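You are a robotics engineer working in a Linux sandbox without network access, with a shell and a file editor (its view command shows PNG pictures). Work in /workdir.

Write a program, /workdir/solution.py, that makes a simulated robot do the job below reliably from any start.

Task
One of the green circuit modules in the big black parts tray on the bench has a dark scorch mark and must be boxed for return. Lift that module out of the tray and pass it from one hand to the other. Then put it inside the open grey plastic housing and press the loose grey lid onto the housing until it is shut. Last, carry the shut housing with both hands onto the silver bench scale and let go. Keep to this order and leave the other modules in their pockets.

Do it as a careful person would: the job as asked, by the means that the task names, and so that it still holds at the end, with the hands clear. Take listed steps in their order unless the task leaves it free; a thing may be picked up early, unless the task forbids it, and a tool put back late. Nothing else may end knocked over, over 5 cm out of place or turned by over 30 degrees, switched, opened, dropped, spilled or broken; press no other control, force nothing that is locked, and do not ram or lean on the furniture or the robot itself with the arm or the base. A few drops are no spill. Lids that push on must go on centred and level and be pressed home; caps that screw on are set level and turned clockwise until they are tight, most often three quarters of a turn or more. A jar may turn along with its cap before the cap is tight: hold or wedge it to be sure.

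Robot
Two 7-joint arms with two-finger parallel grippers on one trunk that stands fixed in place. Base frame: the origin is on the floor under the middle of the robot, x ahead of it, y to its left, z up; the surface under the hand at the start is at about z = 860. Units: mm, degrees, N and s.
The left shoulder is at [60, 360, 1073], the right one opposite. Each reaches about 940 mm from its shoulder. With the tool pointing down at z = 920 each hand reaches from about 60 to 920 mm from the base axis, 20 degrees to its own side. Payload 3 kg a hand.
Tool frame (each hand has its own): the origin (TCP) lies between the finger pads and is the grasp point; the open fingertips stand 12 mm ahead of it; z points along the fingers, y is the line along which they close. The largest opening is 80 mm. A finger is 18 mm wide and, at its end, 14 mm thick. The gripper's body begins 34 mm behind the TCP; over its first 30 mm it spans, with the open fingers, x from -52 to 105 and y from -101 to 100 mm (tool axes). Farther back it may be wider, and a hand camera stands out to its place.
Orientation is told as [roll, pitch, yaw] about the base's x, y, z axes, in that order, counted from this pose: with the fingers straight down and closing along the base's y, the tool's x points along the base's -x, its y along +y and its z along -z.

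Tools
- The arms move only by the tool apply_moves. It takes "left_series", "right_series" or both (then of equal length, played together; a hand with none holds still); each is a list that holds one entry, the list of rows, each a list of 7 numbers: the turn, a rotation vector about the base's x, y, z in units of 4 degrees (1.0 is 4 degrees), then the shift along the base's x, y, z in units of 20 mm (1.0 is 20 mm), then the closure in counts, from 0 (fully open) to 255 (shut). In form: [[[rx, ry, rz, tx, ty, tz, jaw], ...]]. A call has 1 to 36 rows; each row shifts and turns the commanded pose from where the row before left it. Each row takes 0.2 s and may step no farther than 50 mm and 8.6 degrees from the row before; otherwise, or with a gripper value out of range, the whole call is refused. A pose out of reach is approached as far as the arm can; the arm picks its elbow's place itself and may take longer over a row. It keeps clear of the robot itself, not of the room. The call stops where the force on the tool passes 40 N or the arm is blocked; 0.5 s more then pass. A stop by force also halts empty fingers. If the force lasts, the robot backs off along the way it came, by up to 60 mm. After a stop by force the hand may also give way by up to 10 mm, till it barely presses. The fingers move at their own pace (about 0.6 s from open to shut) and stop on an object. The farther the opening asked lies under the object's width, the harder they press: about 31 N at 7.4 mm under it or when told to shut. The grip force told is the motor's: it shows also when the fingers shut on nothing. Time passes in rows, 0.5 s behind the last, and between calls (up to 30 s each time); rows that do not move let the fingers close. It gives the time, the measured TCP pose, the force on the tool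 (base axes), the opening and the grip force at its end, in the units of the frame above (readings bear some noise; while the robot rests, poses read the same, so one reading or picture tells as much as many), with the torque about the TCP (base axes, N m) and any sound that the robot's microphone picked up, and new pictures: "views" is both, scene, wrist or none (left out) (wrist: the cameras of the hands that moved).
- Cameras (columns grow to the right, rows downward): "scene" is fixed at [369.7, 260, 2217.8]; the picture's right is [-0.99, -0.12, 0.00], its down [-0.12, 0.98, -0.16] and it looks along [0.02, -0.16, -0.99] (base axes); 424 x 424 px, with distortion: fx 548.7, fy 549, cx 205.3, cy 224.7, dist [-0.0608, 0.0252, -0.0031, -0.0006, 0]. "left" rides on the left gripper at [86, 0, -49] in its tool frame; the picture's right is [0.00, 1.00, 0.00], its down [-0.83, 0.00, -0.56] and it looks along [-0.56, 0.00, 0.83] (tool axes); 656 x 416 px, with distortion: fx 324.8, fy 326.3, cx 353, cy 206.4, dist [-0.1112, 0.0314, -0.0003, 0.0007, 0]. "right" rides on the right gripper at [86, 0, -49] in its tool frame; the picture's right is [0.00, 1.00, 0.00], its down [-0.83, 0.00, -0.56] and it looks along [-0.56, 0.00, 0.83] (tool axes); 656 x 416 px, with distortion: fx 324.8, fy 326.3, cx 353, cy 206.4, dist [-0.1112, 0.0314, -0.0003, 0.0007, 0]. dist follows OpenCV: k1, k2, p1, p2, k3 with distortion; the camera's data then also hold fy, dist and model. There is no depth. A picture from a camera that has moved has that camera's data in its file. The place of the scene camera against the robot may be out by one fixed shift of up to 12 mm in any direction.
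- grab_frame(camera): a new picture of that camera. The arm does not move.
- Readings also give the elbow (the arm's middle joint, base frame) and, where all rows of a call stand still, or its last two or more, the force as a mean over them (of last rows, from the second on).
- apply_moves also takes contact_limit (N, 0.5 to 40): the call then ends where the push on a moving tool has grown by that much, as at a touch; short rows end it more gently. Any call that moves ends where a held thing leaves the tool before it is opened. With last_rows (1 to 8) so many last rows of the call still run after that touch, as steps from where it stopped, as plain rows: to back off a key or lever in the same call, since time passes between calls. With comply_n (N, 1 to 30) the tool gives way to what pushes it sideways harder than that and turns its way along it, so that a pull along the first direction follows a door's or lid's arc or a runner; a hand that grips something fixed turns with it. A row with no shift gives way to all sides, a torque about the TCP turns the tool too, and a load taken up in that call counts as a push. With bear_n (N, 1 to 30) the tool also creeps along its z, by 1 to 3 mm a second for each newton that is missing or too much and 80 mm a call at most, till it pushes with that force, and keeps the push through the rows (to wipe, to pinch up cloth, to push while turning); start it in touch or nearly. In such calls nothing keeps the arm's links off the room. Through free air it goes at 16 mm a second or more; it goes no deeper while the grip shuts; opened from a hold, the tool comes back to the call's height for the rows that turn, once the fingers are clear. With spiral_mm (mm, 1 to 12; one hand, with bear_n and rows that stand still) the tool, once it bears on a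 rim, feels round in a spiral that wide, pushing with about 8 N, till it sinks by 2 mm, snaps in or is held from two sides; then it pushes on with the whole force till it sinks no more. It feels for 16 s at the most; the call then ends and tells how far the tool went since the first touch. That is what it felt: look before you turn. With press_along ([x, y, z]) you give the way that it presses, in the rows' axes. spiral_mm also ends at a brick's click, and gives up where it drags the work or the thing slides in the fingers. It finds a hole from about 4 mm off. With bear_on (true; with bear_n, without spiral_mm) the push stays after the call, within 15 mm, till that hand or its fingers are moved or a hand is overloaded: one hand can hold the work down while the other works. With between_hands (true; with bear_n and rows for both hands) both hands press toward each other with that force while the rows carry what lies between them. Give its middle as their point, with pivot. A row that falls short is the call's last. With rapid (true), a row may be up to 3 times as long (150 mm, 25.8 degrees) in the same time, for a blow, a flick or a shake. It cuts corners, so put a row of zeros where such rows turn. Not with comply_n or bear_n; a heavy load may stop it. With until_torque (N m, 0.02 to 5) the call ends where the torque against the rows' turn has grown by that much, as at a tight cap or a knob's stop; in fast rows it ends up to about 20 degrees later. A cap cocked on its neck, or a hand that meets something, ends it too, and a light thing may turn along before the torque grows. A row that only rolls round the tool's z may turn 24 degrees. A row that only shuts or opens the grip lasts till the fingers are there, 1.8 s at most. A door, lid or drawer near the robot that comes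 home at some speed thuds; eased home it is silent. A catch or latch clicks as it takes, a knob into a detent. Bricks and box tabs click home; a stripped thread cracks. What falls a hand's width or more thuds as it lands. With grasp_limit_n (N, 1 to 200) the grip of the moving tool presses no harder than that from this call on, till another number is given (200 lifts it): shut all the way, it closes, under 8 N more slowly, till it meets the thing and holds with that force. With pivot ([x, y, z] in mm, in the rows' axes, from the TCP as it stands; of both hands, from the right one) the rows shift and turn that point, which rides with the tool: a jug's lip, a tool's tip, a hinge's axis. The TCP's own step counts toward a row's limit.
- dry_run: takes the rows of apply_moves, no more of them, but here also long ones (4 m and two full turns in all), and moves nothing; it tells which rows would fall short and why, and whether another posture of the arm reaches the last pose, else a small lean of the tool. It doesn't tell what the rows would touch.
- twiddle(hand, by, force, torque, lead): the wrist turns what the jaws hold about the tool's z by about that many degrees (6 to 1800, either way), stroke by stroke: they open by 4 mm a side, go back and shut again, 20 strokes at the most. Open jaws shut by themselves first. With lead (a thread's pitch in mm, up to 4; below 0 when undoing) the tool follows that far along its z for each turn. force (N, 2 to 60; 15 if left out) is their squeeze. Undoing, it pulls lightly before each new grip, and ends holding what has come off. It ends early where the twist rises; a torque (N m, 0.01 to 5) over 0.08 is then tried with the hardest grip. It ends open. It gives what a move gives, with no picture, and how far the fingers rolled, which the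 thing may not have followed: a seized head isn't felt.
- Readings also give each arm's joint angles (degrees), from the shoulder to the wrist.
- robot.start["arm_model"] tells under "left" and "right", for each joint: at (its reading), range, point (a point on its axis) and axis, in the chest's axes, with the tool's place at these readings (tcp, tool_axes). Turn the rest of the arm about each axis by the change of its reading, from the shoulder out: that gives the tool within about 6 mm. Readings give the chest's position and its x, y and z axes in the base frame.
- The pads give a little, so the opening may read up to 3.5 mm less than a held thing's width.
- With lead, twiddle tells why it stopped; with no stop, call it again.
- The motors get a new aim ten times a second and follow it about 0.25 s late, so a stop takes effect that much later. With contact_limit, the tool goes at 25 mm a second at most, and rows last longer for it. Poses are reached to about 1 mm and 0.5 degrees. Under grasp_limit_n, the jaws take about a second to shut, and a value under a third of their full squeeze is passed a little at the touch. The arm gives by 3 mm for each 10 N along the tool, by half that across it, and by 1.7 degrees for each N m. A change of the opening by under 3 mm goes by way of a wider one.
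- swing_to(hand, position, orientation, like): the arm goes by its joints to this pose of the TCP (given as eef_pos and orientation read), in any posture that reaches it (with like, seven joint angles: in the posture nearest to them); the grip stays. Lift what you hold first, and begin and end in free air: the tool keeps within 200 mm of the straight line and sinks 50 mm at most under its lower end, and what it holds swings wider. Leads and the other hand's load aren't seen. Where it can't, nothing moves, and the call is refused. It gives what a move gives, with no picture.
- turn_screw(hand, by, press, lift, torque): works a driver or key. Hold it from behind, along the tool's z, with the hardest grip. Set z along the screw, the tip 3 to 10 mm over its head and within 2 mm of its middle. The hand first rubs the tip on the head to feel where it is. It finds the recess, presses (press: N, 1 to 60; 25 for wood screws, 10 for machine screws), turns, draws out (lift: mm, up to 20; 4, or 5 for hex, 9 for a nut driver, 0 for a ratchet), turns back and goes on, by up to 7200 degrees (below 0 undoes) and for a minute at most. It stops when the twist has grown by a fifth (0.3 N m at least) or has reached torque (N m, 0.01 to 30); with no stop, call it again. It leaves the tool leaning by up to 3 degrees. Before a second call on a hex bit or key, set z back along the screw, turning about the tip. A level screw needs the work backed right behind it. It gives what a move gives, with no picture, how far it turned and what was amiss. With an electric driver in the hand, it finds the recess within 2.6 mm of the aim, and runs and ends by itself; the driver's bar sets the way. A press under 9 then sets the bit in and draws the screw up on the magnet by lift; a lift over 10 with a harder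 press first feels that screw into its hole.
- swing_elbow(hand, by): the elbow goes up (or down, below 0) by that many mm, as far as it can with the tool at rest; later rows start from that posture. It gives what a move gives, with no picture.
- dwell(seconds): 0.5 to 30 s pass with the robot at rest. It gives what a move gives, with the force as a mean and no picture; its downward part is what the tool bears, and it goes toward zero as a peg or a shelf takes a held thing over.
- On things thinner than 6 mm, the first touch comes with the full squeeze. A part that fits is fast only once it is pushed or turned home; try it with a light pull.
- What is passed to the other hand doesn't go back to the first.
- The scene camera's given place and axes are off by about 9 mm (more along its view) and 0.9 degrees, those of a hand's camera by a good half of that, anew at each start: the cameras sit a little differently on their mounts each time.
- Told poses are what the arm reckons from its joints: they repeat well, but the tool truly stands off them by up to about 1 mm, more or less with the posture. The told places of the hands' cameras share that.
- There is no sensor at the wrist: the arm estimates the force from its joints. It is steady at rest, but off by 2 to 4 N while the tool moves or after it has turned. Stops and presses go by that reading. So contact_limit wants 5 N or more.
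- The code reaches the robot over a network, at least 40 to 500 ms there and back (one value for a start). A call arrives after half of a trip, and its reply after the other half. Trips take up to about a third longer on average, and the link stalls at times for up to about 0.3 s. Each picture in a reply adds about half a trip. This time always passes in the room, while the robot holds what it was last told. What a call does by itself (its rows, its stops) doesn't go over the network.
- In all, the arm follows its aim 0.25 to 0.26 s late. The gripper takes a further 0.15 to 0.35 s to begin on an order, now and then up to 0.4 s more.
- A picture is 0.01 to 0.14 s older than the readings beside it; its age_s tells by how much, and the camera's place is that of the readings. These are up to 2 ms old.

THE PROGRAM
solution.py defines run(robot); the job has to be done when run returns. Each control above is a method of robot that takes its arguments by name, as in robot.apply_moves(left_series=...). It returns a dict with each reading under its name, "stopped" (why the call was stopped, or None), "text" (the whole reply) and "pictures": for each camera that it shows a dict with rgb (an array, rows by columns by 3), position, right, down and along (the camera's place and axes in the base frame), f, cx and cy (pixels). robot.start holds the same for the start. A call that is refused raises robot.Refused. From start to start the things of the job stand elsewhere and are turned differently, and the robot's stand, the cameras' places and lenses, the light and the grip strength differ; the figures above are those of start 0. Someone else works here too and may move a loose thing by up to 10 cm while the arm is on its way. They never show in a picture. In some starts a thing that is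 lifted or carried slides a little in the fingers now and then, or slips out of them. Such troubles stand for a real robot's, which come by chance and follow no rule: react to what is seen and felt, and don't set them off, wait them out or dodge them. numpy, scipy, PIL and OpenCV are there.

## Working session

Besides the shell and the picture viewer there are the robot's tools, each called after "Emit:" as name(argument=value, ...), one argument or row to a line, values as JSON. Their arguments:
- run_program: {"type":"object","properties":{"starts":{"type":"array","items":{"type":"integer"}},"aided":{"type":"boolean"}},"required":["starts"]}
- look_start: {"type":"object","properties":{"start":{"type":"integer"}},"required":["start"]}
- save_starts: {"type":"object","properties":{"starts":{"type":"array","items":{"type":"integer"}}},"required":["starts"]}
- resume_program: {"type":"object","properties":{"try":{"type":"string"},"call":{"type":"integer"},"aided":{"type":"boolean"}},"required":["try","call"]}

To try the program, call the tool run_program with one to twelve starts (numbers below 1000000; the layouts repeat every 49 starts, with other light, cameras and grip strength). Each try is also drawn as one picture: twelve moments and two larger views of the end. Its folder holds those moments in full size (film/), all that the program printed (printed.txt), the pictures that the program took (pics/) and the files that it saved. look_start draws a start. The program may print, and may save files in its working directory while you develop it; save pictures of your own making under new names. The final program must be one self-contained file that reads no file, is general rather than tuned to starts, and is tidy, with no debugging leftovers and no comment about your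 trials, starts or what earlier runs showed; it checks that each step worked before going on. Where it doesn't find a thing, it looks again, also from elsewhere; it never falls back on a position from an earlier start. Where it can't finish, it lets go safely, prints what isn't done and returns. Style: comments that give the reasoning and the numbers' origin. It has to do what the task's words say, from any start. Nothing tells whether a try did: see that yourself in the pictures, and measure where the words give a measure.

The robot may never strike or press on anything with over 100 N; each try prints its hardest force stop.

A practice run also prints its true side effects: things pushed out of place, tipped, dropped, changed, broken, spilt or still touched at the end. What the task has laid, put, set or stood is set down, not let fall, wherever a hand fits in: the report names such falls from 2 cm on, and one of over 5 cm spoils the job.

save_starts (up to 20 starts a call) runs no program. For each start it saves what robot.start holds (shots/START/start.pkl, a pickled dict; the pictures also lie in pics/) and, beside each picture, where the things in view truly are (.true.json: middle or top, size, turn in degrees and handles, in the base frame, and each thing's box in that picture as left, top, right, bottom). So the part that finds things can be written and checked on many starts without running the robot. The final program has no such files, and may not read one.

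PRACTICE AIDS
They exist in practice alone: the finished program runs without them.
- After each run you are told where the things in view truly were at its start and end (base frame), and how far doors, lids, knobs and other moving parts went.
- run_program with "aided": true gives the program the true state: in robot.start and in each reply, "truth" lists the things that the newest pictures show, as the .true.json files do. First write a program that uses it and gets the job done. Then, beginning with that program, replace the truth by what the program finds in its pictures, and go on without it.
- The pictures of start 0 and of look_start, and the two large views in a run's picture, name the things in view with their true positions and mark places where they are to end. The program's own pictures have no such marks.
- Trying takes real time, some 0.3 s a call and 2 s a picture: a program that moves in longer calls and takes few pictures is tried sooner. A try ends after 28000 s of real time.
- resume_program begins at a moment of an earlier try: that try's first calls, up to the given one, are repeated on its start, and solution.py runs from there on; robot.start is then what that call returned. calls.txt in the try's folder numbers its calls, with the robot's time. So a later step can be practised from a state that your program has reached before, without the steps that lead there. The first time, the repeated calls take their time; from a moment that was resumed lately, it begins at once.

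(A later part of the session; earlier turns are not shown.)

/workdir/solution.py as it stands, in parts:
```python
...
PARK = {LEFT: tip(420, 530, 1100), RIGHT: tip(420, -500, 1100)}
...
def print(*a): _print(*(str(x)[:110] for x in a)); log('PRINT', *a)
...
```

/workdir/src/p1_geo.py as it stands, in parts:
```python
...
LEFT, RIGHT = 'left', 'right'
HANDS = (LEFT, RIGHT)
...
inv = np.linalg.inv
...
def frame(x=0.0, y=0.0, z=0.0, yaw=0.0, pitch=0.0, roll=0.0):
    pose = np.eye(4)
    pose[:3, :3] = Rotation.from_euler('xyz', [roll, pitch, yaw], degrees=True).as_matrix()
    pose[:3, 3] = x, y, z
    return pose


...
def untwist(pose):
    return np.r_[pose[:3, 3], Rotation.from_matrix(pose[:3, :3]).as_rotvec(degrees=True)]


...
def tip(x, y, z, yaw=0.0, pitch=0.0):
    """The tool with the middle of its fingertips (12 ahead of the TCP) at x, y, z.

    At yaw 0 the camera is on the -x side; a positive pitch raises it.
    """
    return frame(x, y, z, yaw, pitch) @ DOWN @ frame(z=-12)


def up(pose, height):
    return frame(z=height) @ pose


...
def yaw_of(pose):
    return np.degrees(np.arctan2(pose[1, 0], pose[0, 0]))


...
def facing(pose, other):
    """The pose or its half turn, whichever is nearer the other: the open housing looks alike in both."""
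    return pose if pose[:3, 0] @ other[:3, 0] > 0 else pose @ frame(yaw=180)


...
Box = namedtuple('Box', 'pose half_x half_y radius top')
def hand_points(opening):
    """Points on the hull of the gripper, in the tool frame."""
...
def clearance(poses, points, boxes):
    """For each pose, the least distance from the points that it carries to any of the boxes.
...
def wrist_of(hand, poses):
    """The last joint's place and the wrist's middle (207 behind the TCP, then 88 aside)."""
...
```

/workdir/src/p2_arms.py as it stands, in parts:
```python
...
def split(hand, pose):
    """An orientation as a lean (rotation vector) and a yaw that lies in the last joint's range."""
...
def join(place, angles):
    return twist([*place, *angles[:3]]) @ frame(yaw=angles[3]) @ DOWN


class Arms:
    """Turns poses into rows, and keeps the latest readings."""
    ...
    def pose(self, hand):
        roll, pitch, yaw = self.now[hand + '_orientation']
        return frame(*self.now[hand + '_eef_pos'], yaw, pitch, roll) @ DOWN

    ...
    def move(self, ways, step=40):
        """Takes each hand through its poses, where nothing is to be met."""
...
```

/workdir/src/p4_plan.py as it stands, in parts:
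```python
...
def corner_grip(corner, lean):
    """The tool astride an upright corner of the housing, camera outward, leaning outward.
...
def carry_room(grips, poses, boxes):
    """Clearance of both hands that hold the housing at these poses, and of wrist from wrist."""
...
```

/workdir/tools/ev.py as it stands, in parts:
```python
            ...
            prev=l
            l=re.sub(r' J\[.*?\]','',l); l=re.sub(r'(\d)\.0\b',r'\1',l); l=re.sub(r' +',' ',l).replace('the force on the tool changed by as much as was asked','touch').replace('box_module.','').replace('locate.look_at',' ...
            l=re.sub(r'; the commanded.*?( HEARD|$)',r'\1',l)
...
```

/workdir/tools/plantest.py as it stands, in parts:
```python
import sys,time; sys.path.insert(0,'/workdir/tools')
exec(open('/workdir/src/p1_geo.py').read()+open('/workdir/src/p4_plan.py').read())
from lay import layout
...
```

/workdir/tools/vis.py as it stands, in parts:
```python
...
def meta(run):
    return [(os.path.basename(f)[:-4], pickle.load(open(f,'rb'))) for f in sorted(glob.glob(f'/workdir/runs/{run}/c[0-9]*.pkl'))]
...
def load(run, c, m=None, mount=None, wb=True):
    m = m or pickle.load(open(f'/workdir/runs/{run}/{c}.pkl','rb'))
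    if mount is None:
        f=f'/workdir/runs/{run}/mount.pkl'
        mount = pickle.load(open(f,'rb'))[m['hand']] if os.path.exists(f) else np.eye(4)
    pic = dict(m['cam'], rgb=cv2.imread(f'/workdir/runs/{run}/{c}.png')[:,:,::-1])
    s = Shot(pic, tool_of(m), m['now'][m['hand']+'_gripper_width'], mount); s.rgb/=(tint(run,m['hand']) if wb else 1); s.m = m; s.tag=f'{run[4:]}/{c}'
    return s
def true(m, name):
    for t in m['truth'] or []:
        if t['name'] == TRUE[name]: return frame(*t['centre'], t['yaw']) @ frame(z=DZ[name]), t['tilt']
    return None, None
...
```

```bash
cd /workdir; python3 tools/ev.py 014_start4 014_start47 014_start20 014_start28 014_start36 014_start40 014_start21 014_start18| grep -v 'touch$\|furniture\|proud 0\|check_housing housing q0.[012]' | cut -c1-170
```

```text
== 014_start4
38 slide (array([ -0.7, -12. , 0. , 0. , 0. , 50. ]), 3.5) cpu 1
55 spot module 6 q0.63 err [-1.3 1.3 6.6] yaw 0.1 tilt 0.2/0 cpu 25
57 spot module 1 q0.66 err [1.2 1.7 4.3] yaw 0.2 tilt 0.2/0 cpu 0
60 track module q0.59 err [1.2 2. 3.1] yaw 0.5 tilt 0.4/0 moved [-0. 0.3 -1.2 0.1 0.3 0.3]
81 check_housing housing q0.46 err [-0.9 -1.7 1.3] yaw 0.1 tilt 0.3/0 moved [-0.7 -0.6 0.2 -0. 0.2 0.1]
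102 check_housing housing q0.36 err [-1. -0.6 0.4] yaw 0.4 tilt 0.2/0 moved [-0.6 1. 0. -0. 0. 0.3]
111 proud 7.2
PRINT Setback: the lid is not shut
148 check_housing housing q0.35 err [-0.8 -1.9 -0.1] yaw 0.5 tilt 0.2/0 moved [-0.6 -0.4 0.2 0.1 -0. -0. ]
157 proud 4.1
PRINT Setback: the lid is not shut
194 check_housing housing q0.32 err [-0.6 0.3 0.2] yaw 0.3 tilt 0.2/0 moved [-0.6 1.3 0.1 0. 0. 0.1]
203 proud 6.8
PRINT Setback: the lid is not shut
PRINT Setback: the housing is not where it was
258 proud 7
PRINT Setback: the lid is not shut
305 proud 3.5
PRINT Setback: the lid is not shut
350 proud 7.1
PRINT Setback: the lid is not shut
397 proud 3.6
PRINT Setback: the lid is not shut
435 check_housing housing q0.34 err [ 0.7 -2.2 -0.3] yaw 0.1 tilt 0.2/0 moved [ 0.3 -0.5 0.1 0.1 -0. -0.1]
443 t1061 shut_lid.press_lid.feel 13 r [486, 87, 916] F[1, -2, 3] w0 STOP row 11 (right hand): touch HEARD snap
cpu 103.782113144
== 014_start47
38 slide (array([ 0., 0., 0., 0., 0., 10.]), 3.5) cpu 1
PRINT Setback: the module has slipped out of the left hand
65 t135 back_off 4 l [635, 214, 966] F[0, 2, 0] w0 r [419, -499, 1111] F[0, 0, 0] w80.1 STOP row 1 (left hand): the held thing left the tool
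109 in_hand lid q0.59 err [-0. -0.6 3.7] yaw 1.2 tilt 2.2/5 vs nominal [ 0.1 -0.8 2.5 2. 0.6 0.9]
PRINT Setback: the housing is not where it was
130 t270 shut_lid.press_lid.feel 13 r [312, 228, 916] F[0, 0, 2] w0 STOP row 11 (right hand): touch HEARD snap
131 proud -0
PRINT Setback: the right hand fell short by 50 mm
PRINT Setback: the right hand fell short by 48 mm
PRINT Setback: the right hand fell short by 49 mm
PRINT Setback: the right hand fell short by 50 mm
PRINT Setback: the right hand fell short by 51 mm
PRINT Not done: carrying the housing onto the scale
cpu 31.568219131
== 014_start20
38 slide (array([-12. , 0.1, 0. , 0. , 0. , 10. ]), 3.5) cpu 3
55 spot module 1 q0.71 err [-0.8 -0.8 3.7] yaw -0.7 tilt 0.2/0 cpu 1
70 pass_over module side q0.49 err [-1.3 -0. 1.9] yaw 0.2 tilt 1.3/1 moved [-1.2 -1. 1.3 0.1 -0.3 -0.1]
78 track housing q0.02 err [-0.9 69.3 0.5] yaw 0.3 tilt 0.3/0 moved [-1.6 -0. 0. 0. -0.1 -0.3]
PRINT Setback: the housing is not where it was
84 slide (array([-11.8, 2.2, 0. , 0. , 0. , -0. ]), 3.5) cpu 2
103 check_housing housing q0.42 err [-1.9 0. 1.3] yaw 0.3 tilt 0.5/0 moved [-0.3 -0.5 0.4 -0. -0.1 -0.1]
124 check_housing housing q0.39 err [-1.9 -1.3 0.7] yaw 0.5 tilt 0.2/0 moved [-0.6 -0.5 0.1 -0. -0. -0. ]
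132 t301 shut_lid.press_lid.feel 13 r [334, 8, 916] F[-2, 1, 3] w0 STOP row 10 (right hand): touch HEARD snap
143 slide (array([ 7.1, -25.9, 0. , 0. , 0. , -20. ]), 25) cpu 1
cpu 69.180398594
== 014_start28
41 spot module 1 q0.68 err [0.3 0.4 4.4] yaw -0 tilt 0.3/0 cpu 1
88 check_housing housing q0.33 err [-0.8 -0.7 0. ] yaw -0.2 tilt 0.3/0 moved [-0.4 0.1 0. -0.1 0. 0.2]
92 t224 shut_lid.put_lid_on.let_go.jaws 6 r [361, -34, 908] F[-1, 0, -1] w55.9 HEARD snap
97 proud 1.1
119 scale_is_under scale q0.43 err [-1. 1.4 -0. ] yaw 0 tilt 0.5/0 moved [-0.1 -0.1 -1.2 0.3 0.4 0.3]
cpu 30.264851888
== 014_start36
33 spot scale 0 cpu 1
40 slide (array([ 33.1, -14.1, 0. , 0. , 0. , 10. ]), 3.5) cpu 0
57 spot module 1 q0.65 err [-2.1 -0.6 4.6] yaw 0.2 tilt 0.2/0 cpu 1
72 pass_over module side q0.49 err [-1.7 -1. 1.2] yaw 0.5 tilt 9.1/9 moved [ 0.2 -0.9 2. -0.4 -1. 0.1]
104 check_housing housing q0.41 err [ 0.2 -1.2 -0.9] yaw 0.7 tilt 0.4/0 moved [-0. 0.4 -0.2 -0.2 0. 0.3]
112 t237 shut_lid.press_lid.feel 13 r [494, 118, 916] F[0, 1, 5] w0 STOP row 11 (right hand): touch HEARD snap
cpu 19.303603124
== 014_start40
33 spot scale 0 cpu 1
43 spot module 1 q0.70 err [-1.4 -2.4 3.2] yaw -0.3 tilt 0.2/0 cpu 1
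58 pass_over module side q0.44 err [0.6 0.8 0.6] yaw 0.1 tilt 2.2/1 moved [-0.4 -0.1 0.6 0.1 -1. -0.1]
PRINT Setback: the housing is not where it was
107 t251 shut_lid.press_lid.feel 13 r [376, 101, 916] F[1, 0, 4] w0 STOP row 11 (right hand): touch HEARD snap
cpu 40.755036105
== 014_start21
38 slide (array([ 14.4, -82.8, -0. , 0. , 0. , 0. ]), 3.5) cpu 2
56 spot module 1 q0.68 err [-3.6 -0.6 3.2] yaw -0.1 tilt 0.3/0 cpu 1
103 check_housing housing q0.35 err [-0.1 -0.1 -0.2] yaw -0 tilt 0.2/0 moved [ 0.3 0.9 -0.1 0.1 0. 0.3]
111 t238 shut_lid.press_lid.feel 13 r [393, -23, 916] F[0, -1, 2] w0 STOP row 11 (right hand): touch HEARD snap
cpu 30.192192517
== 014_start18
33 spot scale 1 q0.60 err [ 3.9 -0.5 7.4] yaw -0.4 tilt 0.7/0 cpu 1
38 slide (array([ 27.1, -71.9, 0. , 0. , 0. , -20. ]), 3.5) cpu 1
55 spot module 1 q0.67 err [-1.4 0.2 4.9] yaw -0.6 tilt 0.1/0 cpu 1
57 spot module 1 q0.65 err [0.6 1. 4. ] yaw -0.4 tilt 0.3/0 cpu 0
102 check_housing housing q0.31 err [-1.3 -1.2 -0.2] yaw 0.1 tilt 0.1/0 moved [ 0.1 -0. 0. 0. 0. 0.1]
110 t234 shut_lid.press_lid.feel 13 r [433, 10, 916] F[-1, 2, 3] w0 STOP row 10 (right hand): touch HEARD snap
cpu 32.034172848
```

```bash
cd /workdir; cat > tools/probe1.py <<'E'

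import pickle
_f=open('log.txt','w')
def log(*a): print(*a,file=_f,flush=True)
def run(robot):
    A=Arms(robot); PARK = {LEFT: tip(420, 530, 1100), RIGHT: tip(420, -500, 1100)}
    A.move({h:[PARK[h]] for h in HANDS})
    def dry(ways):
        rows={}
        for h,w in ways.items():
            w=[A.pose(h),*w]; rows[h+'_series']=[[[*(untwist(b@inv(a))[3:]/4).tolist(),*((b[:3,3]-a[:3,3])/20).tolist(),80] for a,b in zip(w,w[1:])]]
        return robot.dry_run(**rows)
    first=True
    for y in (-100,0,90,180,270):
      for z,lean,yaw in ((875,0,0),(875,0,45),(875,-26,30),(990,-26,30),(875,0,90)):
        r=dry({RIGHT:[tip(380,y,1000,yaw,lean)]+[tip(x,y,z,yaw,lean) for x in range(380,100,-10)]})
        if first: log({k:v for k,v in r.items()}); first=False
        log(y,z,lean,yaw,r['text'][:330].replace('\n',' | '))
    log(robot.start['arm_model'])
E
cat src/p1_geo.py src/p2_arms.py tools/probe1.py > solution.py
```

```text
(no output)
```

Emit:
run_program(
  starts=[47],
  aided=true,
)

```text
start 47: the program ran to its end; ended at 8 s after 26 calls; force stops 0; side effects: none; picture: runs/015_start47/film.png
truly, at the start (base frame, mm): scorched control module middle [664.0, 170.0, 924.0], turned 0.0 degrees; module housing middle [314.0, 228.0, 879.0], turned 153.0 degrees; bench scale middle [375.0, 487.0, 869.0], turned 45.0 degrees; bench scale tare button middle [475.0, 465.0, 879.0], slid to -0.0 (shut 0.0, open 2.0); green test button middle [595.0, 417.0, 921.0], slid to -0.0 (shut 0.0, open 4.0); yellow lot label middle [582.0, 195.0, 906.0], turned -90.0 degrees; tester power switch middle [595.0, 575.0, 927.0], turned to 0.0 degrees (shut 0.0, open 90.0); housing lid middle [400.0, -180.0, 913.0], turned -90.0 degrees;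 control module middle [664.0, -151.0, 924.0], turned 0.0 degrees; control module middle [767.0, 10.0, 924.0], turned 0.0 degrees; duct tape middle [380.0, -180.0, 884.0], turned -90.0 degrees; tester lid middle [746.0, 495.0, 963.0], turned to 0.0 degrees (shut 0.0, open 100.0); sprung test probes middle [735.0, 494.0, 935.0], slid to -0.0 (shut 0.0, open 5.0)
truly, at the end (base frame, mm): scorched control module middle [664.0, 170.0, 924.0], turned 0.0 degrees; module housing middle [314.0, 228.0, 879.0], turned 153.0 degrees; bench scale middle [375.0, 487.0, 869.0], turned 45.0 degrees; bench scale tare button middle [475.0, 465.0, 879.0], slid to -0.0 (shut 0.0, open 2.0); tester power switch middle [595.0, 575.0, 927.0], turned to 0.0 degrees (shut 0.0, open 90.0); green test button middle [595.0, 417.0, 921.0], slid to -0.0 (shut 0.0, open 4.0); tester lid middle [746.0, 495.0, 963.0], turned to 0.0 degrees (shut 0.0, open 100.0); control module middle [664.0, -310.0, 924.0], turned 0.0 degrees; sprung test probes middle [735.0, 494.0, 935.0], slid to -0.0 (shut 0.0, open 5.0); housing lid middle [400.0, -180.0, 913.0], turned -90.0 degrees; duct tape middle [380.0, -180.0, 884.0], turned -90.0 degrees; yellow lot label middle [582.0, 195.0, 906.0], turned -90.0 degrees; control module middle [766.0, -310.0, 924.0], turned 0.0 degrees
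truly, parts that move: bench scale tare button slides from 0 (shut) to 2 (open) mm: -0 at the start, -0 to -0 on the way, -0 at the end; green test button slides from 0 (shut) to 4 (open) mm: -0 at the start, -0 to -0 on the way, -0 at the end; tester power switch turns from 0 (shut) to 90 (open) degrees: 0 at the start, 0 to 0 on the way, 0 at the end; tester lid turns from 0 (shut) to 100 (open) degrees: 0 at the start, 0 to 0 on the way, 0 at the end; sprung test probes slides from 0 (shut) to 5 (open) mm: -0 at the start, -0 to -0 on the way, -0 at the end
```

```bash
cd /workdir; cut -c1-420 runs/015_start47/log.txt | head -8; sed -n '9,26p' runs/015_start47/log.txt | cut -c1-170; tail -1 runs/015_start47/log.txt | cut -c1-1200
```

```text
{'stopped': None, 'text': 'every row is in reach', 'every row is in reach': '', 'truth': [{'name': 'scorched control module', 'centre': [664.0, 170.0, 924.0], 'size': [86.0, 112.0, 30.0], 'yaw': 0.0, 'tilt': 0, 'foot_top_z': [909.0, 939.0]}, {'name': 'module housing', 'centre': [314.0, 228.0, 879.0], 'size': [102.0, 128.0, 38.0], 'yaw': 153.0, 'tilt': 0, 'foot_top_z': [860.0, 898.0]}, {'name': 'bench scale', 'centre'
-100 875 0 0 every row is in reach
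-100 875 0 45 every row is in reach
-100 875 -26 30 every row is in reach
-100 990 -26 30 right hand would fall short: row 17, 18, 19, 20, 21, 22, 23, 24, 25, 26, 27, 28, 29 (row 17: joint 2, 4 at its end (1 is at the shoulder); short by 11.0 mm and 0.0 degrees; no clear posture reaches the last pose from here; it does with the tool turned by [-12.0, -7.0, -7.0] degrees about the base axes)
-100 875 0 90 every row is in reach
0 875 0 0 every row is in reach
0 875 0 45 every row is in reach
0 875 -26 30 every row is in reach
0 990 -26 30 every row is in reach
0 875 0 90 every row is in reach
90 875 0 0 every row is in reach
90 875 0 45 every row is in reach
90 875 -26 30 every row is in reach
90 990 -26 30 every row is in reach
90 875 0 90 every row is in reach
180 875 0 0 right hand would fall short: row 28, 29 (row 28: the arm would meet the other arm; short by 11.0 mm and 0.0 degrees; no clear posture reaches the last pose fr
180 875 0 45 right hand would fall short: row 28, 29 (row 28: the arm would meet the other arm; short by 11.0 mm and 0.0 degrees; no clear posture reaches the last pose f
180 875 -26 30 every row is in reach
180 990 -26 30 right hand would fall short: row 18, 19, 20, 21, 22, 23, 24, 25, 26, 27, 28, 29 (row 18: the arm would meet the other arm; short by 13.0 mm and 0.0 degrees
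180 875 0 90 right hand would fall short: row 28, 29 (row 28: the arm would meet the other arm; short by 10.0 mm and 0.0 degrees; no clear posture reaches the last pose f
270 875 0 0 right hand would fall short: row 22, 23, 24, 25, 26, 27, 28, 29 (row 22: the arm would meet the other arm; short by 10.0 mm and 0.0 degrees; no clear posture 
270 875 0 45 right hand would fall short: row 20, 21, 22, 23, 24, 25, 26, 27, 28, 29 (row 20: the arm would meet the other arm; short by 9.0 mm and 0.0 degrees; no clear 
270 875 -26 30 right hand would fall short: row 15, 16, 17, 18, 19, 20, 21, 22, 23, 24, 25, 26, 27, 28, 29 (row 15: the arm would meet the other arm; short by 10.0 mm and
270 990 -26 30 right hand would fall short: row 17, 18, 19, 20, 21, 22, 23, 24, 25, 26, 27, 28, 29 (row 17: the arm would meet the other arm; short by 10.0 mm and 0.0 deg
270 875 0 90 right hand would fall short: row 22, 23, 24, 25, 26, 27, 28, 29 (row 22: the arm would meet the other arm; short by 8.0 mm and 0.0 degrees; no clear posture 
{'left': {'at': [-9.85, -33.75, -3.82, 137.84, -2.22, 75.89, -12.54], 'range': [[-164.0, 164.0], [-99.0, 99.0], [-164.0, 164.0], [6.0, 174.0], [-164.0, 164.0], [-33.0, 179.0], [-209.0, 119.0]], 'point': [[60.0, 360.0, 0.0], [60.0, 360.0, 0.0], [-113.0, 330.0, 262.7], [-46.5, 347.1, 308.5], [336.0, 435.1, 294.6], [336.0, 435.1, 294.6], [421.9, 454.1, 187.6]], 'axis': [[0.0, 0.0, -1.0], [-0.171, 0.9853, 0.0], [0.5474, 0.095, -0.8314], [-0.2252, 0.9736, -0.037], [-0.9468, -0.2097, 0.2442], [-0.2161, 0.9764, 0.0006], [0.0005, -0.0005, 1.0]], 'slides': [False, False, False, False, False, False, False], 'tcp': [421.9, 454.2, 87.6], 'tool_axes': [[-1.0, 0.001, 0.0005], [0.001, 1.0, 0.0005], [-0.0005, 0.0005, -1.0]]}, 'right': {'at': [39.88, 5.42, 4.86, 100.06, -0.49, 74.53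, 44.87], 'range': [[-164.0, 164.0], [-99.0, 99.0], [-164.0, 164.0], [6.0, 174.0], [-164.0, 164.0], [-33.0, 179.0], [-209.0, 119.0]], 'point': [[60.0, -360.0, 0.0], [60.0, -360.0, 0.0], [82.9, -340.9, 314.6], [141.2, -283.0, 306.8], [419.7, -7.0, 283.9], [419.7, -7.0, 283.9], [482.1, 55.1, 176.9]], 'axis': [[0.0, 0.0, 1.0], [-0.6412, 0.7674, 0.0], [0.0725, 0.0606, 0.9955], [-0.7037, 0.7105, 0.008], [0.6833, 0.6797, -0.26
```

```bash
cd /workdir; cat > tools/probe2.py <<'E'

import pickle
_f=open('log.txt','w')
def log(*a): print(*a,file=_f,flush=True)
def run(robot):
    A=Arms(robot); PARK = {LEFT: tip(420, 530, 1100), RIGHT: tip(420, -500, 1100)}
    A.move({h:[PARK[h]] for h in HANDS})
    for h in HANDS:
        log(A.now[h+'_joint angles'])
        A.now=robot.swing_to(hand=h,position=list(A.now[h+'_eef_pos']),orientation=list(A.now[h+'_orientation']),like=[-23,-28,0,141,0,68,-23]); log(A.now[h+'_joint angles'],A.now['time'],A.now['stopped'])
    def dry(ways):
        rows={}
        for h,w in ways.items():
            w=[A.pose(h),*w]; rows[h+'_series']=[[[*(untwist(b@inv(a))[3:]/4).tolist(),*((b[:3,3]-a[:3,3])/20).tolist(),160] for a,b in zip(w,w[1:])]]
        return robot.dry_run(**rows)
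    def half(h,a,b):
        p=(np.r_[a[:3,3],split(h,a)]+np.r_[b[:3,3],split(h,b)])/2; return join(p[:3],p[3:])
    rng=np.random.default_rng(0); out=[]
    while len(out)<330:
        H=frame(rng.uniform(290,620),rng.uniform(-100,540),860+rng.choice([0,45]),rng.uniform(0,360))
        l,r=rng.choice([0,8,14]),rng.choice([2,8,16,26]); g={LEFT:corner_grip(2,l),RIGHT:corner_grip(0,r)}
        c=carry_room(g,H,[])
        if c<-20: continue
        ways={}
        for h in HANDS:
            top=up(H,95)@g[h]@frame(25); ways[h]=[half(h,A.pose(h),top),top,up(H,50)@g[h],H@g[h]]
        t=dry(ways)['text']; out.append((H,l,r,float(c),t))
    pickle.dump(out,open('dry.pkl','wb'))
E
cat src/p1_geo.py src/p2_arms.py src/p4_plan.py tools/probe2.py > solution.py
```

```text
(no output)
```

Emit:
run_program(
  starts=[47],
)

```text
start 47: the program ran to its end; ended at 52 s after 333 calls; force stops 0; side effects: none; picture: runs/016_start47/film.png
truly, at the start (base frame, mm): scorched control module middle [664.0, 170.0, 924.0], turned 0.0 degrees; module housing middle [314.0, 228.0, 879.0], turned 153.0 degrees; bench scale middle [375.0, 487.0, 869.0], turned 45.0 degrees; bench scale tare button middle [475.0, 465.0, 879.0], slid to -0.0 (shut 0.0, open 2.0); green test button middle [595.0, 417.0, 921.0], slid to -0.0 (shut 0.0, open 4.0); yellow lot label middle [582.0, 195.0, 906.0], turned -90.0 degrees; tester power switch middle [595.0, 575.0, 927.0], turned to 0.0 degrees (shut 0.0, open 90.0); housing lid middle [400.0, -180.0, 913.0], turned -90.0 degrees; control module middle [664.0, -151.0, 924.0], turned 0.0 degrees; control module middle [767.0, 10.0, 924.0], turned 0.0 degrees; duct tape middle [380.0, -180.0, 884.0], turned -90.0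 degrees; tester lid middle [746.0, 495.0, 963.0], turned to 0.0 degrees (shut 0.0, open 100.0); sprung test probes middle [735.0, 494.0, 935.0], slid to -0.0 (shut 0.0, open 5.0)
truly, at the end (base frame, mm): scorched control module middle [664.0, 170.0, 924.0], turned 0.0 degrees; module housing middle [314.0, 228.0, 879.0], turned 153.0 degrees; bench scale middle [375.0, 487.0, 869.0], turned 45.0 degrees; bench scale tare button middle [475.0, 465.0, 879.0], slid to -0.0 (shut 0.0, open 2.0); tester power switch middle [595.0, 575.0, 927.0], turned to 0.0 degrees (shut 0.0, open 90.0); green test button middle [595.0, 417.0, 921.0], slid to -0.0 (shut 0.0, open 4.0); tester lid middle [746.0, 495.0, 963.0], turned to 0.0 degrees (shut 0.0, open 100.0); control module middle [664.0, -310.0, 924.0], turned 0.0 degrees; sprung test probes middle [735.0, 494.0, 935.0], slid to -0.0 (shut 0.0, open 5.0); housing lid middle [400.0, -180.0, 913.0], turned -90.0 degrees; duct tape middle [380.0, -180.0, 884.0], turned -90.0 degrees; yellow lot label middle [582.0, 195.0, 906.0], turned -90.0 degrees; control module middle [766.0, -310.0, 924.0], turned 0.0 degrees
truly, parts that move: bench scale tare button slides from 0 (shut) to 2 (open) mm: -0 at the start, -0 to -0 on the way, -0 at the end; green test button slides from 0 (shut) to 4 (open) mm: -0 at the start, -0 to -0 on the way, -0 at the end; tester power switch turns from 0 (shut) to 90 (open) degrees: 0 at the start, 0 to 0 on the way, 0 at the end; tester lid turns from 0 (shut) to 100 (open) degrees: 0 at the start, 0 to 0 on the way, 0 at the end; sprung test probes slides from 0 (shut) to 5 (open) mm: -0 at the start, -0 to -0 on the way, -0 at the end
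```

```bash
cd /workdir; cat runs/016_start47/log.txt; cat > /tmp/d.py <<'E'
import pickle,re
exec(open('/workdir/src/p1_geo.py').read()+open('/workdir/src/p4_plan.py').read())
D=pickle.load(open('/workdir/runs/016_start47/dry.pkl','rb')); rows=[]
for H,l,r,c,t in D:
    g={LEFT:corner_grip(2,l),RIGHT:corner_grip(0,r)}; T={h:H@g[h] for h in HANDS}
    (jl,wl),(jr,wr)=(wrist_of(h,T[h]) for h in HANDS); n=np.linalg.norm
    col=min(float(clearance(P,hand_points(54),[Box(frame(60,360),0,0,0,3000)])) for P in (T[RIGHT],T[RIGHT]@frame(25)))
    a=T[LEFT][:3,3]-T[RIGHT][:3,3]
    rows.append((('every row' in t),l,r,*H[:2,3],np.degrees(np.arctan2(a[1],a[0])),n(jl-jr),n(wl-jr),n(jl-wr),n(wl-wr),col,re.sub(r' hand would fall short|the arm would |short by| \(1 is at the shoulder\)','',t)[:90].replace('\n',' ')))
print(sum(r[0] for r in rows),len(rows))
for r in sorted(rows,key=lambda r:min(r[6:10])):
    if not r[0] or min(r[6:10])<160: print(int(r[0]),*(f'{x:.0f}' for x in r[1:-1]),'' if r[0] else r[-1])
E
python3 /tmp/d.py
```

```text
[-13.1, -28.7, -10.8, 140.8, -5.6, 67.6, -20.5]
[-23.3, -28.2, -1.8, 140.8, -0.9, 67.4, -24.5] 5.3 None
[14.0, -35.4, -30.1, 141.8, -18.0, 70.7, -5.2]
[-21.5, -30.2, 0.3, 142.3, 0.2, 68.0, -21.3] 7.9 None
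325 330
1 0 8 397 433 58 182 123 268 209 176 
1 0 2 563 352 62 159 131 247 206 200 
1 0 8 294 238 27 182 131 248 215 110 
1 0 2 372 400 75 159 132 247 206 184 
0 0 2 610 -59 145 159 247 134 215 200 left: row 3 (row 3: meet the other arm;  35.0 mm and 0.0 degrees; another posture of the a
1 8 8 423 421 41 212 137 292 224 180 
1 0 2 388 227 51 159 141 246 225 200 
1 8 8 416 448 53 212 144 297 232 196 
1 14 2 591 325 32 212 144 294 232 200 
1 8 2 393 298 50 190 145 275 232 192 
1 8 2 359 301 51 190 145 275 232 163 
1 8 2 568 214 40 190 145 276 231 200 
1 8 8 469 320 35 212 146 291 233 200 
1 0 8 425 107 28 182 148 261 235 200 
1 8 2 408 422 72 190 148 277 228 200 
1 8 2 585 316 55 190 149 277 231 200 
1 8 8 515 287 34 212 149 293 237 200 
1 8 2 470 162 36 190 152 274 239 200 
1 0 2 355 333 78 159 152 246 223 196 
0 0 2 526 -23 140 159 247 152 230 200 left: row 3 (row 3: meet the other arm;  18.0 mm and 0.0 degrees; another posture of the a
1 0 16 582 342 45 212 155 297 241 200 
1 0 16 327 370 56 212 156 294 243 107 
1 0 16 601 331 45 212 156 297 242 200 
1 0 2 553 323 77 159 157 242 218 200 
1 0 2 472 -82 33 159 158 247 238 200 
1 0 8 291 228 47 182 159 263 247 157 
1 0 2 526 -11 134 159 247 161 235 200 
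1 0 2 421 140 57 159 165 247 243 200 
1 0 2 589 198 128 159 234 185 233 200 
1 0 2 318 187 62 159 170 247 252 200 
1 0 2 557 113 73 159 184 238 239 200 
1 0 2 480 46 111 159 235 202 255 200 
1 0 2 428 78 58 159 177 247 251 200 
1 0 2 441 351 87 159 164 241 222 200 
1 0 2 379 21 135 159 247 176 258 200 
1 0 2 512 -69 97 159 230 204 250 200 
1 0 2 559 -73 45 159 167 245 235 200 
1 0 2 497 -13 129 159 246 171 242 200 
1 0 2 552 105 57 159 163 245 232 200 
1 0 2 482 159 114 159 228 207 250 200 
1 0 2 450 38 58 159 180 246 252 200 
1 0 2 520 110 115 159 232 200 247 200 
1 0 2 420 -24 41 159 167 247 248 200 
1 0 2 468 315 79 159 161 243 224 200 
1 0 2 574 58 113 159 233 194 241 200 
1 0 2 570 172 65 159 163 244 228 200 
1 0 2 551 -95 68 159 200 230 244 200 
1 0 16 431 428 64 212 160 298 244 200 
0 8 2 357 -75 153 190 267 168 255 200 left: row 3 (row 3: meet the other arm;  23.0 mm and 0.0 degrees; another posture of the a
0 8 2 394 -15 151 190 272 175 263 200 left: row 3 (row 3: meet the other arm;  8.0 mm and 0.0 degrees; another posture of the ar
0 14 26 295 385 56 299 234 375 318 71 left: row 4 (row 4: meet the other arm;  41.0 mm and 0.0 degrees; another posture of the a
```

```bash
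cd /workdir; sed -n '/put_lid_on/,$p' runs/014_start4/log.txt | grep -v 'look_at\.\|locate.look_at  $' | sed 's/ J\[[^]]*\]//; s/STOP stopped in//; s/: the force on the tool changed.*//; s/shut_lid\.//' | cut -c1-200 | head -62
```

```text
97 t252 put_lid_on.travel.move 26 r [481, 108, 995] F[0, -1, 5] w42.8  
98 PIC right put_lid_on  | lid ([532.0, 121.0, 984.0], 143.0, 1) 
    in_hand lid q0.67 err [ 0.3 -1.6  0.3] yaw 0.1 tilt 0.7/1 vs nominal [ 0.7 -0.4  0.4  0.6  0.2 -0.3]
99 PIC right put_lid_on  
    track housing q0.80 err [-0.4 -1.6  0.4] yaw 0.1 tilt 0.3/0 moved [ 0.  -0.4 -0.7  0.  -0.  -0.2]
100 t255 put_lid_on.move 8 r [453, 60, 937] F[1, -1, 5] w42.8  
101 t258 put_lid_on.feel 8 r [454, 60, 920] F[-1, 0, 1] w42.8  
102 PIC right put_lid_on.check_housing  | lid ([504.0, 74.0, 910.0], 143.0, 4) 
    check_housing housing q0.36 err [-1.  -0.6  0.4] yaw 0.4 tilt 0.2/0 moved [-0.6  1.   0.  -0.   0.   0.3]
103 t260 put_lid_on.move 6 r [442, 58, 919] F[-1, 0, -1] w42.8  
104 t263 put_lid_on.move 11 r [439, 59, 912] F[-1, 0, 4] w42.8  
105 t265 put_lid_on.feel 7 r [439, 59, 912] F[0, 1, 3] w42.8  row 5 (right hand)
106 t267 put_lid_on.let_go.jaws 6 r [439, 59, 911] F[0, -1, 0] w55.6  
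107 t269 put_lid_on.let_go.move 3 r [439, 58, 936] F[1, 0, -1] w55.6  
108 t271 press_lid.jaws 6 r [439, 58, 936] F[1, 1, -1] w0.0  
109 t273 press_lid.move 4 r [493, 76, 931] F[0, 0, 0] w0.0  
110 t275 press_lid.feel 13 r [494, 77, 923] F[1, -1, 1] w0.0  row 8 (right hand)
111 t277 press_lid.move 3 r [493, 75, 952] F[0, 0, -2] w0.0  
    proud 7.2
114 PIC right lid_lies_on.locate.look_at  | module ([498.0, 73.0, 879.0], 144.0, 0) | housing ([498.0, 73.0, 879.0], 143.0, 0) | lid ([488.0, 72.0, 903.0], 143.0, 6) 
    spot lid 1 q0.79 err [-0.6 -1.1  0. ] yaw -0.1 tilt 5.1/6 cpu 0
PRINT Setback: the lid is not shut
115 t284 back_off 1 l [420, 530, 1112] F[1, 1, -1] w30.4 r [497, 73, 1039] F[2, -1, 3] w79.8 J[42, 17, 1, 100, 6, 70, 40]  
    spot lid 1 q0.76 err [-0.6 -0.9 -0.1] yaw -0.1 tilt 5.2/6 cpu 0
    spot lid 1 q0.78 err [-0.8 -1.  -0.2] yaw -0.2 tilt 5.4/6 cpu 0
120 t291 pick.take_up.grasp.jaws 6 r [494, 71, 1044] F[1, 0, 3] w22.6  
121 t296 pick.take_up.grasp.travel.move 22 r [456, 13, 976] F[1, 0, -5] w22.6  
122 PIC right pick.take_up.grasp  
    track lid q0.82 err [ 0.4 -0.2  0.5] yaw -0.6 tilt 6.2/6 moved [ 1.2  0.7  0.9 -0.5  0.6 -0.3]
123 t298 pick.take_up.grasp.move 3 r [458, 14, 939] F[0, 1, -4] w22.6  
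124 t301 pick.take_up.grasp.feel 12 r [462, 14, 912] F[0, 0, 1] w22.6  
125 t303 pick.take_up.grasp.shut_on.jaws 6 r [462, 14, 912] F[0, 0, 0] w10.8  
126 t305 pick.take_up.move 5 r [462, 14, 937] F[0, 0, -2] w10.8  
127 t312 pick.set_down.travel.move 27 r [411, -444, 916] F[0, 2, 0] w10.8  
128 t316 pick.set_down.feel 17 r [411, -443, 877] F[0, 1, 0] w10.6  row 17 (right hand)
129 t318 pick.set_down.let_go.jaws 6 r [411, -444, 877] F[0, -1, -1] w21.6  
130 t320 pick.set_down.let_go.move 4 r [411, -444, 922] F[0, -1, -2] w21.6  
133 PIC right pick.take_up.locate.look_at  | lid ([429.0, -383.0, 865.0], 150.0, 0) 
    spot lid 1 q0.78 err [-0.4 -0.9  0.5] yaw 0.2 tilt 0.4/0 cpu 0
134 t332 pick.take_up.grasp.jaws 6 r [435, -383, 1006] F[2, -2, 7] w55.8  
135 t335 pick.take_up.grasp.travel.move 13 r [380, -402, 942] F[-1, -2, 3] w55.8  
136 PIC right pick.take_up.grasp  
    track lid q0.78 err [ 0.6 -1.5  1. ] yaw 0.3 tilt 0.4/0 moved [ 1.  -0.7  0.5  0.1  0.1  0.2]
137 t337 pick.take_up.grasp.move 3 r [379, -401, 906] F[0, -2, 3] w55.8  
138 t340 pick.take_up.grasp.feel 12 r [380, -401, 878] F[0, -1, -1] w55.8  
139 t342 pick.take_up.grasp.shut_on.jaws 6 r [380, -401, 878] F[1, -1, 0] w42.8  
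140 t344 pick.take_up.move 5 r [380, -401, 903] F[2, -1, 0] w42.8  
142 PIC right locate.look_at  | lid ([551.0, 39.0, 1068.0], 89.0, 1) 
    spot housing 1 q0.80 err [-0.6 -0.8 -1.2] yaw 0.4 tilt 0.4/0 cpu 0
    slide None cpu 0
143 t354 put_lid_on.travel.move 12 r [482, 108, 992] F[1, -1, 0] w42.8  
144 PIC right put_lid_on  | lid ([533.0, 120.0, 980.0], 143.0, 1) 
    in_hand lid q0.66 err [ 0.5 -1.8 -0.3] yaw -0.2 tilt 0.6/1 vs nominal [ 0.4  0.3 -0.8  0.8  0.2 -0.6]
145 PIC right put_lid_on  
    track housing q0.76 err [-0.2 -1.5 -0.3] yaw 0.5 tilt 0.2/0 moved [ 0.4 -0.6  0.9  0.1  0.1  0.1]
146 t357 put_lid_on.move 7 r [455, 60, 938] F[0, -2, 1] w42.8  
147 t360 put_lid_on.feel 8 r [454, 60, 921] F[-1, 1, 1] w42.8  
148 PIC right put_lid_on.check_housing  | lid ([503.0, 74.0, 910.0], 144.0, 5) 
    check_housing housing q0.35 err [-0.8 -1.9 -0.1] yaw 0.5 tilt 0.2/0 moved [-0.6 -0.4  0.2  0.1 -0.  -0. ]
149 t362 put_lid_on.move 6 r [444, 60, 919] F[1, 1, -2] w42.8  
150 t365 put_lid_on.move 11 r [439, 59, 911] F[1, 0, -2] w42.8  
151 t367 put_lid_on.feel 6 r [439, 59, 911] F[1, 0, 2] w42.8  row 4 (right hand)
```

```bash
cd /workdir; cat > /tmp/h.py <<'E'
exec(open('/workdir/tools/vis.py').read())
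for run in sorted(os.path.basename(d) for d in glob.glob('/workdir/runs/014_*')):
    M=meta(run); H=None
    for i,(c,m) in enumerate(M):
        h,_=true(m,'housing'); H=h if h is not None else H
        if m['where'].endswith('put_lid_on.check_housing'):
            L,t=true(m,'lid'); Hh=facing(H,L); l=[x for x in m['truth'] if x['name']=='housing lid'][0]
            nx=[mm for _,mm in M[i+1:i+2]][0]; L2,t2=true(nx,'lid'); H2,_=true(nx,'housing')
            after='' if 'lid_lies' not in nx['where'] else f"after: lid {untwist(inv(facing(H2,L2))@L2)[[0,1,2,5]]} tilt {t2} housing moved {untwist(inv(Hh)@facing(H2,Hh))[[0,1,5]]}"
            print(run[4:],c,'yaw %.0f'%yaw_of(L),untwist(inv(Hh)@L)[[0,1,2,5]],'tilt',t,l['foot_top_z'],'tcp %.1f'%m['now']['right_eef_pos'][2],'est z %.1f'%m['at']['housing'][2,3],after)
E
python3 /tmp/h.py
```

```text
start0 c102 yaw -58 [-4.  -4.6 51.   0. ] tilt 4 [896.0, 916.0] tcp 920.1 est z 859.9 
start1 c110 yaw 145 [-4.1 -2.9 52.   0. ] tilt 3 [898.0, 916.0] tcp 920.9 est z 859.8 
start18 c102 yaw -169 [-4.9 -4.1 51.   0. ] tilt 4 [895.0, 916.0] tcp 920.1 est z 859.8 after: lid [ 0.  0. 41.  0.] tilt 0 housing moved [4.1 5.3 0. ]
start20 c124 yaw -79 [-4.7 -3.2 50.   0. ] tilt 3 [895.0, 915.0] tcp 919.7 est z 860.6 after: lid [ 0.  0. 41.  0.] tilt 0 housing moved [4.3 6.3 0. ]
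start21 c103 yaw -100 [-4.6 -2.8 50.   0. ] tilt 4 [895.0, 916.0] tcp 921.1 est z 859.9 after: lid [ 0.  0. 41.  0.] tilt 0 housing moved [ 4.9  7.  -0. ]
start24 c152 yaw -63 [-3.6 -4.9 49.   0. ] tilt 3 [893.0, 914.0] tcp 918.2 est z 859.9 
start28 c088 yaw -165 [-4.3 -4.  51.  -1. ] tilt 3 [896.0, 916.0] tcp 919.9 est z 860.0 after: lid [-1.   0.3 42.  -1. ] tilt 0 housing moved [ 5.2  3.7 -0. ]
start36 c104 yaw -147 [-3.8 -5.9 49.   0. ] tilt 4 [894.0, 915.0] tcp 919.1 est z 859.3 after: lid [ 0. -0. 41.  0.] tilt 0 housing moved [ 4.9  3.9 -0. ]
start4 c102 yaw 143 [-5. -5. 55.  0.] tilt 4 [899.0, 921.0] tcp 920.4 est z 860.4 after: lid [ 7.4  6.8 48.   0. ] tilt 6 housing moved [-0.8 -0.6  0. ]
start4 c148 yaw 144 [-3.4 -3.8 55.   1. ] tilt 5 [898.0, 922.0] tcp 920.7 est z 859.7 after: lid [ 0.1  6.4 44.   1. ] tilt 3 housing moved [ 5.  0. -1.]
start4 c194 yaw 143 [-4.1 -4.5 54.   1. ] tilt 3 [899.0, 919.0] tcp 922.0 est z 860.1 after: lid [ 7.1  5.5 48.   0. ] tilt 6 housing moved [-0.6  0.8  0. ]
start4 c240 yaw 143 [-4.7 -3.7 53.   1. ] tilt 3 [898.0, 918.0] tcp 919.8 est z 859.7 
start4 c435 yaw 142 [-4.7 -3.7 50.   0. ] tilt 2 [897.0, 914.0] tcp 919.4 est z 859.7 after: lid [ 0.  0. 41.  0.] tilt 0 housing moved [4.9 5.1 0. ]
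start40 c090 yaw 157 [-4.2 -2.9 50.  -0. ] tilt 3 [895.0, 915.0] tcp 919.7 est z 859.6 
start47 c113 yaw 162 [-3.6 -5.3 49.  -1. ] tilt 1 [897.0, 911.0] tcp 917.5 est z 859.4 
start5 c126 yaw -88 [-4.1 -3.9 49.   0. ] tilt 4 [893.0, 915.0] tcp 920.4 est z 860.8 
```

```bash
cd /workdir; sed -n '/pass_over/,/put_module_in.let_go/p' runs/014_start24/log.txt | grep -v 'jaws\|back_off\|PIC right box_module.pass_over  $' | sed 's/STOP stopped in//; s/: the force on the tool changed.*//; s/box_module\.//' | cut -c1-190 | awk 'NR<26 || NR>56' | head -48; grep -c 'put_lid_on.feel.*STOP' runs/014_*/log.txt | tr '\n' ' '
```

```text
65 t165 pass_over.travel.move 20 l [493, 211, 977] F[-1, -2, -2] w15.6 J[4, -9, 12, 145, 23, 42, -91]  
67 t172 pass_over.move 15 r [441, 117, 1075] F[-2, 1, -1] w80.0 J[31, 4, 18, 119, 18, 43, -53]  
68 PIC right pass_over  | module ([449.0, 180.0, 957.0], -90.0, 1) 
    in_hand module q0.51 err [ 0.8 -0.7 -0.9] yaw 0.2 tilt 0.7/1 vs nominal [ 1.2 -2.  -4.  -0.5 -0.7  0. ]
69 t174 pass_over.move 6 r [430, 97, 970] F[-2, -1, 1] w80.0 J[32, 10, 18, 127, 15, 32, -53]  
    pass_over module side q0.49 err [ 0.  -0.5  0.2] yaw 0.2 tilt 1.4/1 moved [-0.6  0.2  1.1  0.1 -0.8  0.1]
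71 t180 pass_over.feel 22 r [431, 145, 958] F[1, 0, 0] w80.0 J[36, 17, 17, 118, 9, 34, -46]  
72 t183 pass_over.move 14 r [440, 116, 1074] F[1, 0, 0] w80.0 J[30, 4, 19, 119, 18, 43, -53]  
PRINT Setback: the right fingers met something on their way to the module
74 t189 pass_over.travel.park.move 15 r [418, -500, 1112] F[4, 1, -2] w80.0 J[-12, -31, -8, 143, -4, 68, -17]  
75 t190 pass_over.travel.move 3 l [493, 211, 977] F[-3, -1, -2] w15.6 J[1, -9, 15, 145, 24, 42, -91]  
77 t196 pass_over.move 15 r [439, 117, 1074] F[-1, 0, -2] w80.0 J[32, 3, 17, 119, 19, 43, -53]  
78 PIC right pass_over  | module ([448.0, 179.0, 956.0], -90.0, 1) 
    in_hand module q0.52 err [-1.4  0.  -0.2] yaw 0.5 tilt 2.5/1 vs nominal [ 0.3 -1.6 -3.9 -0.2 -2.6  0.3]
79 t199 pass_over.move 6 r [431, 99, 971] F[0, 1, 0] w80.0 J[33, 10, 16, 125, 12, 35, -50]  
    pass_over module side q0.59 err [-1.2 -0.2  0.4] yaw 0.5 tilt 2.2/1 moved [ 0.1 -0.3  0.5 -0.1  0.3  0.1]
81 t204 pass_over.feel 22 r [430, 141, 959] F[2, -3, 0] w80.0 J[36, 16, 17, 119, 8, 34, -45]  
82 t208 pass_over.move 14 r [440, 117, 1073] F[3, -2, 0] w80.0 J[31, 4, 18, 118, 18, 44, -52]  
PRINT Setback: the right fingers met something on their way to the module
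84 t214 pass_over.travel.park.move 15 r [422, -500, 1113] F[5, -1, -2] w80.0 J[-12, -31, -8, 142, -4, 68, -17]  
85 t215 pass_over.travel.move 3 l [493, 211, 977] F[-3, 0, -3] w15.6 J[1, -9, 14, 145, 24, 43, -92]  
87 t222 pass_over.move 15 r [440, 116, 1075] F[2, -1, -1] w80.0 J[33, 3, 16, 119, 19, 43, -53]  
88 PIC right pass_over  | module ([449.0, 180.0, 957.0], -90.0, 1) 
    in_hand module q0.50 err [-0.5 -0.7 -0.3] yaw 0.1 tilt 2.5/1 vs nominal [ 0.4 -1.8 -3.7 -0.2 -2.4  0.5]
89 t225 pass_over.move 6 r [430, 100, 973] F[1, 0, -1] w80.0 J[34, 10, 16, 125, 12, 35, -50]  
121 t307 pass_over.feel 22 r [431, 148, 959] F[1, 2, 2] w80.0 J[94, 23, -44, 116, 40, 40, -66]  
124 t314 pass_over.move 9 l [492, 282, 1032] F[-2, -1, -1] w30.8 J[-1, -16, 7, 143, 20, 54, -97]  
125 t317 put_module_in.travel.park.move 14 l [421, 530, 1112] F[-3, -2, -1] w30.8 J[-34, -28, 8, 141, 4, 67, -29]  
126 t320 put_module_in.travel.move 11 r [337, 37, 987] F[1, 2, 0] w73.6 J[97, 0, -46, 131, 16, 59, -75]  
127 PIC right put_module_in  | module ([338.0, 72.0, 977.0], -62.0, 15) 
    in_hand module side q0.45 err [  1.1  -3.5 -10. ] yaw 4.7 tilt 27.2/15 vs nominal [  4.5  -0.5 -11.4  -0.1 -16.4  -0.1]
128 PIC right put_module_in  
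    track housing q0.68 err [0.7 0.  0.2] yaw -0.2 tilt 0.3/0 moved [ 0.5  0.5 -1.1 -0.2 -0.4  0.1]
129 t323 put_module_in.move 3 r [338, 38, 957] F[0, 0, 0] w73.6 J[94, 2, -47, 136, 39, 53, -94]  
130 t328 put_module_in.feel 21 r [338, 38, 908] F[1, 2, 0] w73.6 J[99, 12, -51, 135, 50, 53, -103]  
131 PIC right put_module_in.check_housing  | module ([341.0, 75.0, 906.0], -65.0, 16) | housing ([337.0, 71.0, 879.0], 117.0, 0) 
    check_housing housing q0.59 err [-0.3 -0.5  0.7] yaw 0.7 tilt 0.4/0 moved [-0.5  0.3  0.5 -0.  -0.1 -0. ]
runs/014_start0/log.txt:1 runs/014_start1/log.txt:1 runs/014_start18/log.txt:1 runs/014_start20/log.txt:1 runs/014_start21/log.txt:1 runs/014_start24/log.txt:1 runs/014_start28/log.txt:1 runs/014_start36/log.txt:1 runs/014_start4/log.txt:8 runs/014_start40/log.txt:1 runs/014_start47/log.txt:1 runs/014_start5/log.txt:1 
```

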